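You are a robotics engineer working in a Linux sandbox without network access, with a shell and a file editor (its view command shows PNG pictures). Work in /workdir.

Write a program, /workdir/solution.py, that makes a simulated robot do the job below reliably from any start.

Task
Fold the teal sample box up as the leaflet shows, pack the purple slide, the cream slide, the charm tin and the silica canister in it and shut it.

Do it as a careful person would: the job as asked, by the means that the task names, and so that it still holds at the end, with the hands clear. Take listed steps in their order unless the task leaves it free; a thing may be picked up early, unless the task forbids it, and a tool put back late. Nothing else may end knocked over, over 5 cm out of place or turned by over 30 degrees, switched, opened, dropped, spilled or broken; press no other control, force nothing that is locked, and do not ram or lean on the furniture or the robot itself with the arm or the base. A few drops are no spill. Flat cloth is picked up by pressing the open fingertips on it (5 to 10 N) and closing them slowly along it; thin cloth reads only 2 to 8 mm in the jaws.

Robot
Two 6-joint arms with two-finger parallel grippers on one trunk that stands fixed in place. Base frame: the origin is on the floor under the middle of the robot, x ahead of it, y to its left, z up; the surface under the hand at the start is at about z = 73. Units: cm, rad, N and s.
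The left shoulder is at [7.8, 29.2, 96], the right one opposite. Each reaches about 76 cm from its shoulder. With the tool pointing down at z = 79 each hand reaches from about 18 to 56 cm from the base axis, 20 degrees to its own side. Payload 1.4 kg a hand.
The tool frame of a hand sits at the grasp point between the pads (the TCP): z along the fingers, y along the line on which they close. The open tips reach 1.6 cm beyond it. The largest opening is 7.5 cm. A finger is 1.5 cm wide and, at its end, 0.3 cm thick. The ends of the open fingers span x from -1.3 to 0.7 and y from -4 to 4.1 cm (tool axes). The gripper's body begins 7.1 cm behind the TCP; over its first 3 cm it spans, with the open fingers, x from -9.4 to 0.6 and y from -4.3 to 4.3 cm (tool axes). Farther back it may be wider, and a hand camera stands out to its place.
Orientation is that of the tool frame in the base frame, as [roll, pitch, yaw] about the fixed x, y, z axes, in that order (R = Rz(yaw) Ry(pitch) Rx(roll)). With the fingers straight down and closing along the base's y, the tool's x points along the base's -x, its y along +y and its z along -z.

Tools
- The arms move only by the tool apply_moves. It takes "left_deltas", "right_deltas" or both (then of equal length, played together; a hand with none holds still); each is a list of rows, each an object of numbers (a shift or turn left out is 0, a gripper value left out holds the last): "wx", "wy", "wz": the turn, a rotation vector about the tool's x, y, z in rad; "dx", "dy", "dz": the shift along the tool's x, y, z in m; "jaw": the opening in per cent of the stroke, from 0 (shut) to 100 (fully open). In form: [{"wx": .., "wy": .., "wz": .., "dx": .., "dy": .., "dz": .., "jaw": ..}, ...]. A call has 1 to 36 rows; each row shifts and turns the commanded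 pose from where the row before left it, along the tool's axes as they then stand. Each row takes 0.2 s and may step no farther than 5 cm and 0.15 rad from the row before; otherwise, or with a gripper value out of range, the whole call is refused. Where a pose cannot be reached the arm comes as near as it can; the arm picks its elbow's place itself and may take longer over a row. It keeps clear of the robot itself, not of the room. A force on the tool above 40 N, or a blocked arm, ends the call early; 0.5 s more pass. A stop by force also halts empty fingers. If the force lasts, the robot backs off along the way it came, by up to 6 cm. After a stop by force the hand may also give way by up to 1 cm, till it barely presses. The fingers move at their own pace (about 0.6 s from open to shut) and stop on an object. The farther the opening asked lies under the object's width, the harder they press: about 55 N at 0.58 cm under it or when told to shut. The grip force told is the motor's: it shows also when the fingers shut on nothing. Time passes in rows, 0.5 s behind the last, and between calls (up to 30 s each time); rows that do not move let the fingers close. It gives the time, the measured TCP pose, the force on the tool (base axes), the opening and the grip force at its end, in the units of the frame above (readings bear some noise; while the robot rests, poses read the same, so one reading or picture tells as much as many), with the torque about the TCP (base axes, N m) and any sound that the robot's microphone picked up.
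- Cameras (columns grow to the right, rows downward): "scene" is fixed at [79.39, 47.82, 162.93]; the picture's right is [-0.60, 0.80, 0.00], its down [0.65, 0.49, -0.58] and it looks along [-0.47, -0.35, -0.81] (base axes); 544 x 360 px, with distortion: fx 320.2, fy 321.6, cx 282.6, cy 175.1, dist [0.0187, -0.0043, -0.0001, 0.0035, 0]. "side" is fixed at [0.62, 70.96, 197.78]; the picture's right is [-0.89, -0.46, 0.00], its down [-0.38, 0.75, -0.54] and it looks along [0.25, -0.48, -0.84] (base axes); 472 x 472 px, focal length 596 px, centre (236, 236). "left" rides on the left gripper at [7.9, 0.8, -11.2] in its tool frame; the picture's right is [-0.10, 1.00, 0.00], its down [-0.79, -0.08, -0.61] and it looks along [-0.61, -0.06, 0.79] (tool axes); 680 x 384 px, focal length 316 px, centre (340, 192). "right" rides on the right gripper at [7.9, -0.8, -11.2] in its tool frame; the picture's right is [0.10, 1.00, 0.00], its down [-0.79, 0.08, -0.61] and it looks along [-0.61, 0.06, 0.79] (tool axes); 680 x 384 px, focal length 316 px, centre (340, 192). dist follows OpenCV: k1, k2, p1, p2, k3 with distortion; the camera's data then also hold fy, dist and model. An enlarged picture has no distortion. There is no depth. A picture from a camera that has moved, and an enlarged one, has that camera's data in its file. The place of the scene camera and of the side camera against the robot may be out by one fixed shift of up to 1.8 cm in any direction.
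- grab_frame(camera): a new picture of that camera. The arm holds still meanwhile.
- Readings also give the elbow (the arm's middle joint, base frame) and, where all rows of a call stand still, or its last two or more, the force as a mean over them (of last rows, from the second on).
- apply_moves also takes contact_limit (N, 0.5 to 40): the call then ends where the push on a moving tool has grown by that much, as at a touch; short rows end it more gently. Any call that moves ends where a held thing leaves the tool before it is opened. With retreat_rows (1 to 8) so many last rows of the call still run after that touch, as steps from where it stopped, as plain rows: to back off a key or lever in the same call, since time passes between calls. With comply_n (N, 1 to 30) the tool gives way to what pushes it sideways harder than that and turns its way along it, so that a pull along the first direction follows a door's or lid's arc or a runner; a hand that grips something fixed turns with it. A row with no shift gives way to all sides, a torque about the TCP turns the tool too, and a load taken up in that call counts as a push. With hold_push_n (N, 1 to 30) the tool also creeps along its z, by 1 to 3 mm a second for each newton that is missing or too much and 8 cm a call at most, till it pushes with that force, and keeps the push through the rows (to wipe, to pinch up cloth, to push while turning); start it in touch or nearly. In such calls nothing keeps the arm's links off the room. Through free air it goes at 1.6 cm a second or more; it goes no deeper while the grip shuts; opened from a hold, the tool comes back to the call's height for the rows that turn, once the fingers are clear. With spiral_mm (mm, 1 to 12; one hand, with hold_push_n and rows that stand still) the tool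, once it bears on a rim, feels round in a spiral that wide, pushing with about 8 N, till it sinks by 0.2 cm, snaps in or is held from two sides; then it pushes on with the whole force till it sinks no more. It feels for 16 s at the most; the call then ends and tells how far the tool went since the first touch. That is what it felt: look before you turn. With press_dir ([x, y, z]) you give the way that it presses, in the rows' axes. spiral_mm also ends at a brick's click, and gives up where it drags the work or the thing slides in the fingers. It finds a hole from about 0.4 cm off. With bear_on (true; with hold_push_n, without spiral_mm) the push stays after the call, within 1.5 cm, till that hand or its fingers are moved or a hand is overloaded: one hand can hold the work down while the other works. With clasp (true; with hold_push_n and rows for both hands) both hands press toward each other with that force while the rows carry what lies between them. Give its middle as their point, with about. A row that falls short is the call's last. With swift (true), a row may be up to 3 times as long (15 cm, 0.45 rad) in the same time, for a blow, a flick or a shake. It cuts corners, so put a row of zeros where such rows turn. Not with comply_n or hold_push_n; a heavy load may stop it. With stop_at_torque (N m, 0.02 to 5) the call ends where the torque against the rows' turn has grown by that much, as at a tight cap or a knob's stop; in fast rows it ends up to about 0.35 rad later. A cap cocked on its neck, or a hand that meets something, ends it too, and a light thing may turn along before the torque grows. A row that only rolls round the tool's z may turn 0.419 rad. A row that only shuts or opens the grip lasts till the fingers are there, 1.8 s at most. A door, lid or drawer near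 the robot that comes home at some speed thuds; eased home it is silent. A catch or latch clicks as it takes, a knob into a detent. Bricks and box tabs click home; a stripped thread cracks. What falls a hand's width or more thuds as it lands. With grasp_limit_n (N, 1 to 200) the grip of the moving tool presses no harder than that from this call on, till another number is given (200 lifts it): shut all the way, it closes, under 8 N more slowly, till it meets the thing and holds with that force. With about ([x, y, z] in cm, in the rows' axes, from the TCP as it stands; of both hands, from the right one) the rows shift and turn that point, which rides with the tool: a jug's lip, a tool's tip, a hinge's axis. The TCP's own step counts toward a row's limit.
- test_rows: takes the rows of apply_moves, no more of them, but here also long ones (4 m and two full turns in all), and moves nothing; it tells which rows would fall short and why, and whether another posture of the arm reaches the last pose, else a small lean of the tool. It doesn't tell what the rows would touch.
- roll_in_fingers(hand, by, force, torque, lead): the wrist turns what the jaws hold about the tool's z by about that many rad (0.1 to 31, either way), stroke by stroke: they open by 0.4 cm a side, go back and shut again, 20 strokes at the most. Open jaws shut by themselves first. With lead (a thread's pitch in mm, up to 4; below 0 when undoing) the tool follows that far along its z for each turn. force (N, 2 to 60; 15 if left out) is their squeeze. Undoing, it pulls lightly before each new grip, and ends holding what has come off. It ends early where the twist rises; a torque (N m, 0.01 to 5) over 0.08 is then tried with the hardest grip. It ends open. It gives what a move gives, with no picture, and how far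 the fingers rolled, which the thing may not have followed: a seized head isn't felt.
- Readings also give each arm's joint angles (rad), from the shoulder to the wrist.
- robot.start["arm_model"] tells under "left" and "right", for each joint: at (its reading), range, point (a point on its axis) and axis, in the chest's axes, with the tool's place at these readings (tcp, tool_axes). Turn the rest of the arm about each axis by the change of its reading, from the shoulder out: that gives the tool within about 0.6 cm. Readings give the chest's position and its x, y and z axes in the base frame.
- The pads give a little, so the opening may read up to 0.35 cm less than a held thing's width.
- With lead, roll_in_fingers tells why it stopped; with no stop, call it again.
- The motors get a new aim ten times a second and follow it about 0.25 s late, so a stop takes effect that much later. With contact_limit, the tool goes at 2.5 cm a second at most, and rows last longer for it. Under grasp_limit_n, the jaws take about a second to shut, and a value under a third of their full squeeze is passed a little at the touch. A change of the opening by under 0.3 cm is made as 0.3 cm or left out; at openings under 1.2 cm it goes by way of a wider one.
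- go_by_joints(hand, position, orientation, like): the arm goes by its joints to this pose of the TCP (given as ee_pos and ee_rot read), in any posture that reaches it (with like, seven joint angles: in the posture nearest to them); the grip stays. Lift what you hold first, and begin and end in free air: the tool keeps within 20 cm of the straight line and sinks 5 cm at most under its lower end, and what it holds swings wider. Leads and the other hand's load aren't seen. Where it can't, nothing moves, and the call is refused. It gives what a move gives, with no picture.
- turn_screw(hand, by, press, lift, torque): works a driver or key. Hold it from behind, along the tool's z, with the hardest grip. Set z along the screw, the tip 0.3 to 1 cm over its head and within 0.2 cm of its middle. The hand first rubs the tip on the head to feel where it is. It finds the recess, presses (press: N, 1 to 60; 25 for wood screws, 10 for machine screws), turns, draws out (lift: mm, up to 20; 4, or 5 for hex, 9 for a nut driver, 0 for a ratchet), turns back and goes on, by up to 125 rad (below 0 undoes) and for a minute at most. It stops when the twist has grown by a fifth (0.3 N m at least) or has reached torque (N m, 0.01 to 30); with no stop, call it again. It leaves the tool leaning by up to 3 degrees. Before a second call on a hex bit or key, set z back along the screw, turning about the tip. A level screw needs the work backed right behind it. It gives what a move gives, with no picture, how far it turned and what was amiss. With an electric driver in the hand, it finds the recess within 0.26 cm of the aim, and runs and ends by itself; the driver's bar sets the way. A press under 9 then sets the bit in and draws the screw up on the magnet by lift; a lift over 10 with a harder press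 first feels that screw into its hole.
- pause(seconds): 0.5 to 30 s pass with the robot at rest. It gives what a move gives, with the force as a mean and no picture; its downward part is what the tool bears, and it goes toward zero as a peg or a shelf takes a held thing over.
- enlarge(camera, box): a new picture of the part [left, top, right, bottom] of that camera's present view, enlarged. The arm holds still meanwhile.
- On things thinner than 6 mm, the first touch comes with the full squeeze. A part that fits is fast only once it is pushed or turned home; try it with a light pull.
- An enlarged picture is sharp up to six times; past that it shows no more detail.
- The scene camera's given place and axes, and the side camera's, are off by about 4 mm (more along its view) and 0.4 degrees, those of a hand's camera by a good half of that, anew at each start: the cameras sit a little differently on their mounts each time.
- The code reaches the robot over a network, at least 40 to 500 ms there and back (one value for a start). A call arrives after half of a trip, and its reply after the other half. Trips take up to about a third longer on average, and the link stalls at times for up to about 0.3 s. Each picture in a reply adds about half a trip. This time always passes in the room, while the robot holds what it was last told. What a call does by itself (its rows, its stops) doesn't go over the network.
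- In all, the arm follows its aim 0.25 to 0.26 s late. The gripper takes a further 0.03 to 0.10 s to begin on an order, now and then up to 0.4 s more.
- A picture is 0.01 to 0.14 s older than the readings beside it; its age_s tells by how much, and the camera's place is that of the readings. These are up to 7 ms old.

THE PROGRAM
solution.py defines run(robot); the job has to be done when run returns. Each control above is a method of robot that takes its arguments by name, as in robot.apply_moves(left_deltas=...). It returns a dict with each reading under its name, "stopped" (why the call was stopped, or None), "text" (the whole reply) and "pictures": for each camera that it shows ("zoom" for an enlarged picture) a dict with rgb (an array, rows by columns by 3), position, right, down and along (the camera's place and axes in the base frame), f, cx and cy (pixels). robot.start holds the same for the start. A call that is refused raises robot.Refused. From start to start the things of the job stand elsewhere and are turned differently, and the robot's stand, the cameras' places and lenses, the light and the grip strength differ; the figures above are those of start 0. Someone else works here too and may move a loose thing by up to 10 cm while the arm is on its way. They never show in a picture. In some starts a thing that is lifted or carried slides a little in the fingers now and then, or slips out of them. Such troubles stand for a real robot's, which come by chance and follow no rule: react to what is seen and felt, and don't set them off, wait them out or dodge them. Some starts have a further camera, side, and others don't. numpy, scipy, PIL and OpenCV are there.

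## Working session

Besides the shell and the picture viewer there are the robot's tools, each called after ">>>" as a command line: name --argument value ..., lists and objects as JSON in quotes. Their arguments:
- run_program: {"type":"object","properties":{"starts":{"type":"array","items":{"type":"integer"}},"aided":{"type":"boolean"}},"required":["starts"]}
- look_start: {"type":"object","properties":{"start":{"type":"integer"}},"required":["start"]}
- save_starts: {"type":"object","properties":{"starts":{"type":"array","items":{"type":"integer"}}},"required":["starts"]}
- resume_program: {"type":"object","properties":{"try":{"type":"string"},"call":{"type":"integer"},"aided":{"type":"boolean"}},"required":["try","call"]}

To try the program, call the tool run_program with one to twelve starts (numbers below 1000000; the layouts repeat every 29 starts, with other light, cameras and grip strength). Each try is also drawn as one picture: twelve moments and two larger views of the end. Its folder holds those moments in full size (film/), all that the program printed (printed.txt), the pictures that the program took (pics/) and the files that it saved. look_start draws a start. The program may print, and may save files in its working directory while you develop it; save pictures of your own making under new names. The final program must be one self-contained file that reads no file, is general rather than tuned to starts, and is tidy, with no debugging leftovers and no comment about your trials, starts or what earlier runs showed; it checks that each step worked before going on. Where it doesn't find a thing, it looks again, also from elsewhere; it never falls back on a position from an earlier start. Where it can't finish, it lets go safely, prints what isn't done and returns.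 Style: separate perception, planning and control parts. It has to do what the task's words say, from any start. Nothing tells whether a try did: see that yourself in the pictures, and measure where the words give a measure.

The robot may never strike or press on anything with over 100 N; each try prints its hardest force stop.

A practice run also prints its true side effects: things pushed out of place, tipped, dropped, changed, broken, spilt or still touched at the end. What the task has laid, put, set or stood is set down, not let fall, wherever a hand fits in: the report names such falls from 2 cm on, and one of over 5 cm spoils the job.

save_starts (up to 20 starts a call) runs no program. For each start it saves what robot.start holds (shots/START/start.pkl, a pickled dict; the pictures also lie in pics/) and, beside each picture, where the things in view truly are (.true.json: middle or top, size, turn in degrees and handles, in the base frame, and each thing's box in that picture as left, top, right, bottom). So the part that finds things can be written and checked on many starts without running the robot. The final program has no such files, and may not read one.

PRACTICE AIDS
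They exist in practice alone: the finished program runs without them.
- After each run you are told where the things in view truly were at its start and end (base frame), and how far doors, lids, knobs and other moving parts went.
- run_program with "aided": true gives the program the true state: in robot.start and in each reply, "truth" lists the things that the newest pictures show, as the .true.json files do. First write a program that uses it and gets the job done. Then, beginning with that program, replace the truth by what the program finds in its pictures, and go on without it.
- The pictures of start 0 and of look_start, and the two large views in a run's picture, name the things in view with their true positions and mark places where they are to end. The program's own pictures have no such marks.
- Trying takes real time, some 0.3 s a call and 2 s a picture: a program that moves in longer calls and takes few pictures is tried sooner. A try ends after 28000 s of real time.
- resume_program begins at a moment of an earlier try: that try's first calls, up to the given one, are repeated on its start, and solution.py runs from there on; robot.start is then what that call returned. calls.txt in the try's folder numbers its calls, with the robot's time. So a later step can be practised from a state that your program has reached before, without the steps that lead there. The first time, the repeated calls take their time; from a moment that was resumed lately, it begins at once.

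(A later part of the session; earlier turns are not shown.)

View /workdir/tmp/a.png

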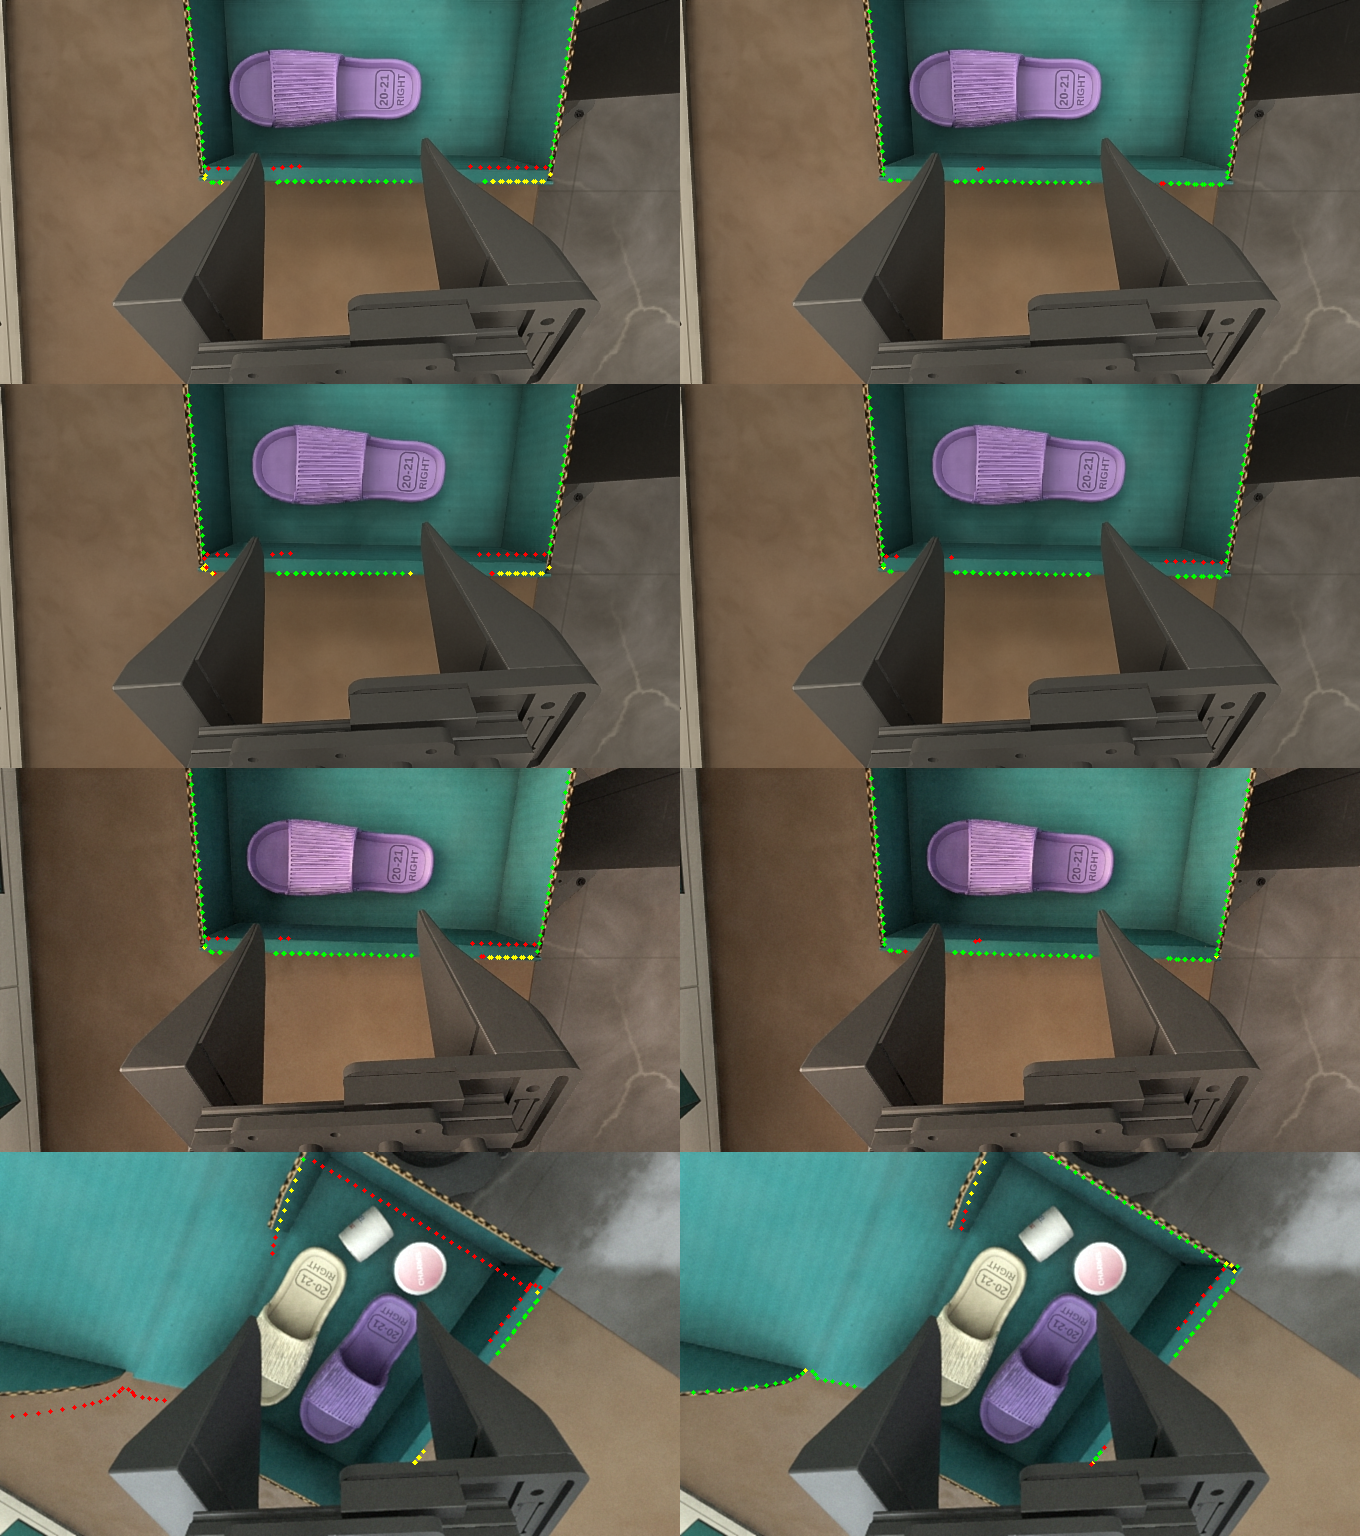

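```bash
cd /workdir && wc -l src/*.py && cat src/e_worker.py src/f_task.py
```

```text
   418 src/a_geometry.py
   644 src/b_perception.py
   813 src/c_planning.py
   150 src/d_control.py
   300 src/e_worker.py
   235 src/f_task.py
  2560 total


# ======================================================================================================
# Control: strokes made with an eye on the box and the samples
# ======================================================================================================

SIDES = dict(zip(HANDS, (1, -1)))
PARKED = {hand: pose((30, 36 * s, 98), tool_axes(-EZ, -EX)) for hand, s in SIDES.items()}
OVERLOOKS = [((30, 14, 102), (0.15, 0, -1), (-1, 0, 0)), ((44, 16, 104), (0.45, -0.35, -1), (0.3, 1, 0)),
             ((36, 8, 90), (0.2, -0.3, -1), (-1, -0.6, 0)), ((46, 26, 104), (0.5, 0.2, -1), (-0.2, -1, 0)),
             ((50, 34, 98), (0.4, 0, -1), (-1, 0, 0)), ((30, 26, 102), (0, 0, -1), (0, -1, 0)),
             ((30, 36, 98), (0, 0, -1), (-1, 0, 0))]
PATCHES = lifted(list(itertools.product((68, 52, 36), (-10, -30, -50, 10, 30, 50))), TABLE)


class Unreachable(Unfinished):
    """No stroke of the kind can be made."""


class Worker:
    def __init__(self, robot):
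        self.belief = Belief(robot.start)
        self.arms = Arms(robot, self.belief)
        self.view = self.table = None
        self.table_shades = {}
        self.samples = {}
        self.other_shapes = []
        self.tried = []

    @property
    def box(self):
        return self.belief.box

    @property
    def obstacles(self):
        fixed = self.table.obstacles if self.table else np.zeros((0, 3))
        return np.vstack([fixed, *(thing.cloud() for thing in (*self.samples.values(), *self.other_shapes))])

    def things_besides(self, name):
        return np.vstack([self.table.obstacles, *(sample.cloud() for sample in self.samples.values() if sample.name != name)])

    # Free air

    def route(self, hand, start, goal):
        idle = Aim(self.arms.tool(other(hand)), self.arms.openings[other(hand)])
        things = np.vstack([self.box.cloud(), self.obstacles, hand_points(idle)])
        return route(self.belief.arms[hand], start, goal, things, 7 if self.arms.carrying[hand] else 3)

    def go(self, hand, aim):
        self.arms.travel(hand, self.route(hand, self.arms.tool(hand), aim.pose), aim)

    def park(self, *hands):
        for hand in hands:
            if gap(self.arms.tool(hand), PARKED[hand])[0] > 3:
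                self.go(hand, Aim(PARKED[hand], FULL_OPENING))

    def withdraw(self):
        """Lets go of any card and takes both hands away, the higher one first; one at the trunk first moves off it."""
        for hand in sorted(HANDS, key=lambda hand: -self.arms.tool(hand)[2, 3]):
            tool, opening = self.arms.tool(hand), min(self.arms.openings[hand] + 1.2, FULL_OPENING)
            tool = shifted(tool, np.clip(25 - tool[0, 3], 0, 2) * EX)
            for aim in (Aim(tool, opening, wait=3), Aim(self.route(hand, tool, PARKED[hand])[0], opening)):
                with contextlib.suppress(Stopped):
                    self.arms.follow(hand, [aim])
            with contextlib.suppress(Stopped):
                self.park(hand)

    # Choosing strokes

    def path(self, strokes, most, back=True):
        """The poses of one hand's strokes, with the ways to them and back, thinned out."""
        hand = strokes[0].hand
        last, aims = self.arms.tool(hand), []
        for stroke in strokes:
            aims += [Aim(T, 0) for T in self.route(hand, last, stroke.aims[0].pose)[:-1]] + stroke.aims
            last = aims[-1].pose
        aims += [Aim(T, 0) for T in self.route(hand, last, PARKED[hand]) if back]
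        poses = self.belief.arms[hand].tool(commanded_joints(self.belief, hand, aims)[0])
        return list(poses[np.unique(np.linspace(0, len(poses) - 1, most).round().astype(int))])

    def first_allowed(self, plans):
        """The first plan, a row of strokes for one hand, that the robot can follow with the other hand parked."""
        for strokes in plans[:12]:
            self.park(other(strokes[0].hand))
            if self.arms.allows({strokes[0].hand: self.path(strokes, 34)}):
                return strokes
        raise Unreachable("a hand cannot get there")

    def choose(self, strokes):
        return self.first_allowed([[stroke] for stroke in ranked(self.belief, strokes, self.obstacles, 12)])[0]

    def choose_held(self, strokes, holding):
        self.park(*HANDS)
        for stroke, hold in itertools.islice(best_pairs(self.belief, strokes, holding, self.obstacles), 25):
            self.arms.set_fingers(stroke.hand, stroke.widest)
            if self.arms.allows({hold.hand: self.path([hold], 8, False), stroke.hand: self.path([stroke], 28)}):
                return stroke, hold
        raise Unreachable("the two hands cannot get there together")

    # Making strokes

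    def begin(self, stroke):
        """Takes a hand to its stroke, looks once more, and returns the aims moved to where the box is."""
        planned = stroke.aims[0].box.place
        self.go(stroke.hand, stroke.aims[0])
        lost = not self.look(stroke.hand) and (mismatch(self.view, self.box) > (0.25, 0.6)).any()
        distance, angle = gap(planned, self.box.place)
        if lost or distance > 3.5 or angle > 0.2:
            raise Stopped("the box has moved")
        return displaced(stroke, self.box.place @ inverse(planned)).aims

    def varied(self, strokes):
        """The strokes, with less merit for those that are like one made before."""
        for stroke in strokes:
            stroke.merit -= 0.4 * sum(stroke.is_like(earlier) for earlier in self.tried)
            yield stroke

    def make(self, strokes):
        stroke = self.choose(self.varied(strokes))
        self.tried.append(stroke)
        self.arms.follow(stroke.hand, self.begin(stroke))

    def make_held(self, strokes, spots, press=20):
        """Makes a stroke while the other hand pins the box down at one of the spots."""
        spots = [spot for spot in spots if self.table.inset(self.box.point(*spot)) > 2.5]
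        stroke, hold = self.choose_held(self.varied(strokes), lambda hand: holding_strokes(self.box, hand, spots, press))
        self.tried.append(stroke)
        pinning = self.begin(hold)
        self.arms.follow(hold.hand, pinning)
        self.arms.follow(stroke.hand, self.begin(stroke))
        self.park(stroke.hand)
        self.arms.follow(hold.hand, pinning[-2::-1])

    # Looking

    def look(self, hand, anywhere=False, otherwise=None):
        self.view = self.arms.view(hand)
        return self.belief.update(self.view, anywhere, otherwise)

    def look_at(self, points, distances, liking, earlier, otherwise=None):
        """Looks at some points from a side that is not among the earlier ones, and adds it to these."""
        def merits(lines):
            return liking(lines) - sum(2 * np.exp(8 * (lines @ line - 1)) for line in earlier)

        try:
            stroke = self.choose(viewing_strokes(self.belief, self.box, points, self.box.cloud()[::25], distances, merits))
            earlier.append(unit((stroke.aims[0].pose @ self.belief.cameras[stroke.hand])[:3, 3] - points.mean(0)))
            self.go(stroke.hand, stroke.aims[0])
        except Stopped as stop:
            self.withdraw()
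            raise Unreachable("a camera cannot get there") from stop
        return self.look(stroke.hand, otherwise=otherwise)

    def inspect(self, before, expected, *watched):
        """Finds out where the box lies and how far the creases are folded that a move should have bent.

        It looks from one side after another till the watched creases are made out, as expected or as before.
        """
        expected, watched, earlier, fit = dict(expected), list(watched), [], None
        self.other_shapes = [self.box.folded({name: before[name] + share * (expected[name] - before[name]) for name in expected})
                             for share in (0, 0.33, 0.67, 1)]
        for guess, spread, doubt in ((expected, 5, 0), (expected, 9, 0.3), (before, 5, 0.3), (before, 9, 0.3),
                                     (expected, 14, 0.3), (before, 14, 0.3), (expected, 14, 0.5), (before, 14, 0.5)):
            self.belief.loosen("place", (1, 1, 3))
            self.belief.loosen("creases", [4 * (spread > 10 and not fit)] * len(CREASES))
            for name in expected:
                self.belief.expect({name: guess[name]}, spread + doubt * abs(expected[name] - before[name]))
            box, name, fit = self.box, watched[0] if watched else "base", None
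            with contextlib.suppress(Unreachable):
                fit = self.look_at(moved(box.frames[name], SURFACES[name][::3]), (22, 28), partial(telling, box, name), earlier,
                                   {name: (before if guess is expected else expected)[name] for name in expected})
            for name in [name for name in watched if fit and fit.shows(name) and (self.belief.spread(name) < 2.5 or len(earlier) > 1)]:
                watched.remove(name)
                del expected[name]
            if fit and not watched:
                self.other_shapes = []
                return
        raise Unfinished("the box cannot be made out")

    def survey(self):
        """Finds the blank, learns the arms' errors from it, maps the table and finds the samples."""
        views, found = [], False
        for hand in HANDS * 2:
            if found and len(views) >= 2 * len(OVERLOOKS):
                break
            for place, fingers, camera in np.array(OVERLOOKS) * (1, SIDES[hand], 1):
                with contextlib.suppress(Stopped):
                    self.park(other(hand))
                    self.go(hand, Aim(pose(place, tool_axes(fingers, camera)), FULL_OPENING))
                found = bool(self.look(hand, not found)) or found
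                views.append(self.view)
        if not found:
            raise Unfinished("the box is not to be seen")
        for view in views:
            self.belief.locate(view)
        self.table_shades = {hand: table_shade([view for view in views if view.camera == hand], self.box) for hand in HANDS}
        for view in views:
            view.tones = Tones(view, self.table_shades[view.camera])
        self.table = Table(views, self.box.cloud())
        for sample in SAMPLES:
            self.samples[sample.name] = self.sighted(views, sample) or self.search(sample, views)
        self.table = Table(views, np.vstack([thing.cloud() for thing in (self.box, *self.samples.values())]))

    def sighted(self, views, sample):
        for view in views:
            view.tones = view.tones or Tones(view, self.table_shades[view.camera])
        others = [known for name, known in self.samples.items() if name != sample.name]
        return best_sighting(views, self.box, sample, lambda seen: (
            self.table.inset(seen.spine()).min() > -5 and all(known.room(seen.spine()) > 0 for known in others)))

    def search(self, sample, views):
        """Looks for a sample where it was last, then further and further from there; adds the views taken."""
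        patches, earlier = PATCHES[self.table.inset(PATCHES) > -5], []
        if sample.place is not None:
            last = sample.spine().mean(0)
            patches = [last] * 3 + sorted(patches, key=lambda patch: np.linalg.norm(patch - last))
        for i, patch in enumerate(patches):
            close = sample.place is not None and i < 2
            with contextlib.suppress(Unreachable):
                self.look_at(patch + BALL * (sample.radius + 4 * sample.is_slide if close else 9) * (1, 1, 0.3),
                             (20, 25) if close else (27, 32), lambda lines: 4 * lines[:, 2], earlier if close else [])
                views.append(self.view)
                if seen := self.sighted([self.view], sample):
                    return seen
        raise Unfinished(f"the {sample.name} is not to be seen")

    def find(self, name):
        self.samples[name] = self.search(self.samples[name], [])
        return self.samples[name]

    # Moving things

    def drag(self, goal):
        """Slides the box to a place with a fingertip of each hand."""
        box, rows = self.box, (-17 if self.box.angles["front"] < 20 else -2, 22)
        ends = []
        for hand, y in zip(HANDS, rows if box.direction(EY)[1] < 0 else rows[::-1]):
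            spots = [(x, y) for x in (0, 4, -4, 7, -7)
                     if min(self.table.inset(shape.point(x, y)) for shape in (box, box.at(goal))) > 2]
            ends.append(ranked(self.belief, dragging_strokes(box, hand, spots, goal), self.obstacles, 12))
        self.park(*HANDS)
        for pair in sorted(itertools.product(*ends), key=lambda pair: -pair[0].merit - pair[1].merit
                           - comfort(arm_room(self.belief, *pair), 7))[:12]:
            if self.arms.allows({stroke.hand: self.path([stroke], 18, False) for stroke in pair}):
                return self.arms.pass_through({stroke.hand: self.begin(stroke) for stroke in pair})
        raise Unreachable("the box cannot be slid")

    def holds_something(self, hand):
        return 1.5 < self.arms.openings[hand] < FULL_OPENING - 0.8

    def carry(self, sample, places, into_box):
        """Takes a sample to one of the places, if it can; where it then is remains to be seen."""
        del self.samples[sample.name]
        try:
            grasps = self.varied(grasping_strokes(self.box, sample, into_box))
            grasp, setting = self.first_allowed(best_carriages(self.belief, self.box, sample, grasps, places, self.obstacles))
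            self.go(grasp.hand, grasp.aims[0])
            self.look(grasp.hand)
            if unit(self.view.pose[:3, 3] - sample.spine().mean(0))[2] > 0.6:
                seen = self.sighted([self.view], sample)
                if seen and np.linalg.norm(seen.spine() - sample.spine(), axis=1).max() < 2.5:
                    grasp = displaced(grasp, flat_pose(*seen.place) @ inverse(flat_pose(*sample.place)))
                    sample = seen
                elif seen or is_gone(self.view, sample):
                    return
            if self.take_up(grasp, sample) and self.set_down(setting, into_box, grasp):
                sample = sample.at(place_of(setting.aims[2].pose @ inverse(grasp.aims[2].pose) @ flat_pose(*sample.place)))
        finally:
            self.arms.carrying = dict.fromkeys(HANDS, False)
            self.samples[sample.name] = sample

    def take_up(self, grasp, sample):
        """Returns whether the sample hangs in the fingers. What is only caught by its edge is left where it stands."""
        hand = grasp.hand
        self.arms.follow(hand, grasp.aims[:4])
        self.arms.carrying[hand] = self.holds_something(hand) and self.arms.openings[hand] > sample.least_grip
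        if not self.arms.carrying[hand]:
            self.tried.append(grasp)
            self.arms.follow(hand, [replace(grasp.aims[2], wait=4), *grasp.aims[1::-1]])
            return False
        with contextlib.suppress(Stopped):
            self.arms.follow(hand, grasp.aims[4:])
        return self.holds_something(hand)

    def set_down(self, setting, into_box, grasp):
        """Returns whether the sample got there. If its way is barred twice, it goes back to where it was taken."""
        hand = setting.hand
        for stroke in (setting, setting, replace(grasp, aims=grasp.aims[::-1])):
            with contextlib.suppress(Stopped):
                if into_box and stroke is setting:
                    aims = self.begin(stroke)
                else:
                    aims = stroke.aims
                    self.go(hand, aims[0])
                if self.holds_something(hand):
                    self.arms.follow(hand, aims)
                    return stroke is setting
            if not self.holds_something(hand) or self.arms.told_openings[hand] > 0:
                break
        raise Stopped("the sample has left the fingers")


# ======================================================================================================
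# The task
# ======================================================================================================

TRIES = 6
PIN_SPOTS = list(itertools.product((-4, 0, 4), (-17, -11, -5, 5, 11, 17)))
ROLLED = {"front": 89.5, "top": 80, "inner": 99, "side+": 89, "side-": 89}
SPRUNG = {"front": 48, "top": 45, "inner": 58}


def easing(*values):
    """What is asked for at one try after another; the last value stays."""
    return itertools.chain(values, itertools.repeat(values[-1]))


class Job(Worker):
    """The leaflet's steps. Each is repeated till a look shows that it has worked."""

    def attempt(self, move, *arguments):
        try:
            move(*arguments)
        except Stopped:
            self.withdraw()

    def repeat(self, what, done, move, expected, *watched, failed=None, at_least=0):
        """Makes a move till it is done; `expected` and `failed` are the creases' angles if it works and if not."""
        for count in range(TRIES):
            before = self.box.angles
            if count >= at_least and done(before):
                return
            self.attempt(move)
            self.inspect(before | (failed or {}), expected, *watched)
        if not done(self.box.angles):
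            raise Unfinished(what)

    def bring(self, kinds, barred):
        """Slides the box to the station that suits some kinds of strokes best, unless they go about as well where it lies."""
        def worth(place):
            bests = [ranked(self.belief, kind(self.box.at(place)), self.obstacles, 6) for kind in kinds]
            return sum(best[0].merit if best else -6 for best in bests) - sum(3 for x in barred if abs(x - place[0]) < 1.2)

        def suits(enough):
            place = place_of(self.box.place)
            return abs(place[1] - places[0, 1]) < 3 and abs(wrapped(place[2] - places[0, 2])) < 5 and worth(place) > enough

        places = stations(self.box, self.table)
        if not suits(-0.6):
            worths = np.array([worth(place) for place in places])
            best = np.argmax(np.convolve(np.pad(worths, 1, "edge"), (1, 2, 1), "valid") - abs(places[:, 0] - 40.5) / 5)
            wanted = easing(*worths[best] - (0.5, 0.5, 0.8, 2, 4))
            with contextlib.suppress(Unfinished):
                self.repeat("the box cannot be slid", lambda _: suits(next(wanted)), lambda: self.drag(places[best]), {})

    def work(self, kind, spots=None, press=20, then=()):
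        """Makes a stroke of some kind, at a place that suits it and those that then follow; spots are for pinning."""
        barred = []
        for last in (False, False, True):
            self.bring((kind, *then), barred)
            try:
                return self.make_held(kind(self.box), spots, press) if spots else self.make(kind(self.box))
            except Unreachable:
                if last:
                    raise
                barred.append(self.box.place[0, 3])

    def far_first(self, kind):
        return sorted((kind + "+", kind + "-"), key=lambda name: -self.box.crease(name)[0][0])

    def move_sample(self, name, places, done, into_box=False):
        for _ in range(TRIES):
            sample = self.find(name)
            if done(sample):
                return
            self.attempt(self.carry, sample, places(sample), into_box)
        if not done(self.find(name)):
            raise Unfinished(f"the {name} cannot be moved")

    def put_aside(self, name, room):
        """Sets a sample down within easy reach, where it has this room."""
        sample = self.find(name)
        places = resting_places(self.belief, sample, self.table, np.vstack([self.things_besides(name), self.box.cloud()]), room)
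        self.move_sample(name, lambda _: places,
                         lambda seen: any(seen.distance(seen.at(place)) < 2.2 for _, place in places))

    def make_room(self):
        room = work_zone(self.box, stations(self.box, self.table))
        for name in list(self.samples):
            if room(self.samples[name]) < 0:
                self.put_aside(name, room)

    def sweep(self, name, spots, places, outermost=None, **how):
        """Folds a panel up. If it lies flat, its free edge is first raised far enough for a finger to get under it."""
        outermost = outermost or name
        bent = FRONT if name == "front" else [name]
        sweeps = partial(sweeping_strokes, name=name, places=places, outermost=outermost, **how)

        def lifts(box):
            return lifting_strokes(box, outermost, places) if self.table.inset(box.crease(outermost)[0]) > 1.5 else ()

        self.repeat(f"the {outermost} cannot be raised", lambda now: sum(now[crease] for crease in bent) > 6.5,
                    lambda: self.work(lifts, then=[sweeps]), dict.fromkeys(bent, 10 / len(bent)), outermost)
        self.work(sweeps, spots)

    def fold_sides(self):
        for side in self.far_first("side"):
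            wanted = easing(86.5, 86.5, 84, 80, 76)
            self.repeat(f"the {side} wall does not stand", lambda now: now[side] > next(wanted),
                        lambda: self.sweep(side, PIN_SPOTS, (-4.5, 0, 4.5), end=139, depth=1.2, presses=(10, 18, 25, 31)),
                        {side: 87} | dict.fromkeys(children(side), -14), side)

    def right_sides(self):
        for side in ("side+", "side-"):
            wanted = easing(85, 83, 81, 79, 77)
            with contextlib.suppress(Unfinished):
                self.repeat(f"the {side} wall leans", lambda now: now[side] > next(wanted),
                            lambda: self.work(partial(righting_strokes, side=side), PIN_SPOTS), {side: 88}, side)

    def fold_ears(self):
        for ear in [ear for side in self.far_first("side")[::-1] for ear in children(side)]:
            side = PANELS[ear].parent
            self.repeat(f"the {ear} does not stay in", lambda now: now[ear] > 87,
                        lambda: self.work(partial(ear_strokes, name=ear, end=174), PIN_SPOTS), {ear: 93, side: 85}, ear, side)
        self.right_sides()

    def lock_front(self, spots, places):
        """Rolls the inner wall in and presses it home; if its tabs miss their slots, it is wiped down once more."""
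        def press():
            self.make(pressing_strokes(self.box, -7.0, RIM + 0.3, 15, (*FRONT, "base")))

        self.repeat("the inner wall springs out", lambda now: now["front"] > 82 and now["top"] + now["inner"] > 160,
                    lambda: self.work(rolling_strokes, spots), ROLLED, "front", failed=SPRUNG)
        press()
        if self.arms.clicks < 2:
            self.make(seating_strokes(self.box, next(places)))
            press()

    def fold_front(self):
        spots = [(x, y) for x, y in PIN_SPOTS if y > 0]
        self.repeat("the front wall does not rise", lambda now: now["front"] > 28,
                    lambda: self.sweep("front", spots, (-1.5, 0, 1.5), "inner", end=92, depth=4.2, tilts=(55, 50, 45)),
                    {"front": 44, "top": 11, "inner": 3, "side+": 84, "side-": 84}, "front", "side+", "side-")
        self.right_sides()
        self.arms.clicks = 0
        self.repeat("the tabs do not click home", lambda _: self.arms.clicks >= 2,
                    partial(self.lock_front, spots, itertools.cycle((0, 3, -3))), ROLLED, "front", failed=SPRUNG)
        self.belief.expect(dict.fromkeys(("front", "side+", "side-", "front ear+", "front ear-"), 89.7) | {"top": 84, "inner": 95.5}, 1)

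    def fold_lid(self):
        spots = list(itertools.product((-5, 0, 5), (11, 16, 21)))
        for wing in self.far_first("wing"):
            self.repeat(f"the {wing} does not stand", lambda now: now[wing] > 89,
                        lambda: self.sweep(wing, spots, (-1, 0, 1), end=172, depth=1.4), {wing: 94}, wing)
        spots = list(itertools.product((-7, -4, 4, 7), (16.5, 18.5)))
        self.repeat("the flap does not stay bent", lambda now: now["flap"] > 40,
                    lambda: self.sweep("flap", spots, (-3, 0, 3), end=104, depth=1.4), {"flap": 54}, "flap")
        floor = list(itertools.product((-4, 0, 4), (-4, -2, 0)))
        self.repeat("the back wall does not rise", lambda now: now["back"] > 24,
                    lambda: self.work(raising_strokes, floor, 12), {"back": 33, "lid": 2, "flap": 54}, "back")

    def pack(self, name):
        """Puts a sample into the box, by way of a handier place if need be."""
        def put_in():
            self.move_sample(name, lambda sample: slot_places(self.box, sample, self.things_besides(name)),
                             lambda sample: is_packed(self.box, sample) and leaves_room(self.box, sample), True)

        try:
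            try:
                put_in()
            except Unreachable:
                if not is_packed(self.box, self.samples[name], -0.5):
                    self.put_aside(name, lambda sample: sample.room(self.box.cloud()) - 6)
                    put_in()
        except Unfinished:
            if not is_packed(self.box, self.samples[name], -0.5):
                raise

    def over_flap(self, hand):
        """Takes a hand over the lid's front corner, looks there, and returns the aims that tuck the flap in."""
        self.arms.set_fingers(hand, 5.8)
        tucks = ranked(self.belief, tucking_strokes(self.box, hand), self.obstacles)
        tuck = next((tuck for tuck in tucks if self.arms.allows({hand: self.path([tuck], 30, False)})), None)
        if not tuck:
            raise Unreachable("the flap cannot be reached")
        above = tuck.aims[0]
        self.go(hand, replace(above, pose=shifted(above.pose, 10 * self.box.direction(-EY))))
        self.arms.follow(hand, [replace(above, wait=2)])
        self.look(hand)
        return min(tucking_strokes(self.box, hand), key=lambda tuck: np.dot(gap(tuck.aims[0].pose, above.pose), (1, 20))).aims

    def tuck(self):
        """One hand pushes the lid half way over and then backs the wall; the other guides the flap in."""
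        stroke, hold = self.choose_held(shutting_strokes(self.box), lambda hand: rim_holding_strokes(self.box, hand))
        pusher, tucker = stroke.hand, hold.hand
        pinning = self.begin(hold)
        self.arms.follow(tucker, pinning)
        pushing = self.begin(stroke)
        self.arms.follow(pusher, pushing)
        self.arms.follow(tucker, pinning[-2::-1])
        self.belief.expect({"back": 90}, 1.5)
        self.belief.expect({"lid": 52, "flap": self.box.angles["flap"]}, 4)
        tucking = self.over_flap(tucker)
        going, backing = backing_aims(self.box, pushing[-1], tucking[3:])
        self.arms.follow(tucker, tucking[:3])
        self.arms.follow(pusher, going)
        self.arms.pass_through({tucker: tucking[3:], pusher: backing})
        self.arms.follow(pusher, [raised(backing[-1], 8)])

    def shut(self):
        self.samples.clear()
        self.repeat("the flap is not tucked in", lambda now: now["back"] + now["lid"] > 162, self.tuck,
                    {"back": 87, "lid": 82, "flap": 93}, "lid", failed={"back": 49, "lid": 41, "flap": 62})
        self.repeat("the lid is not down", lambda now: now["back"] + now["lid"] > 177, lambda: self.make(
            pressing_strokes(self.box, -3, self.box.point(0, 24, 0, "lid")[2] - TABLE, 10, (*LID, *FRONT))),
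            {"back": 88, "lid": 93}, "lid", at_least=1)

    def steps(self):
        return [("finding the things", self.survey), ("making room", self.make_room),
                ("the side walls", self.fold_sides), ("the ears", self.fold_ears), ("the front wall", self.fold_front),
                ("the lid", self.fold_lid), *((f"packing the {s.name}", partial(self.pack, s.name)) for s in SAMPLES),
                ("shutting the box", self.shut)]


def run(robot):
    job = Job(robot)
    steps = job.steps()
    try:
        while steps:
            steps[0][1]()
            steps.pop(0)
        print("The box is folded, packed and shut.")
    except (Unfinished, Stopped, robot.Refused) as trouble:
        print(f"Stopped: {trouble}. Not done: {', '.join(name for name, _ in steps)}.")
    job.withdraw()
```

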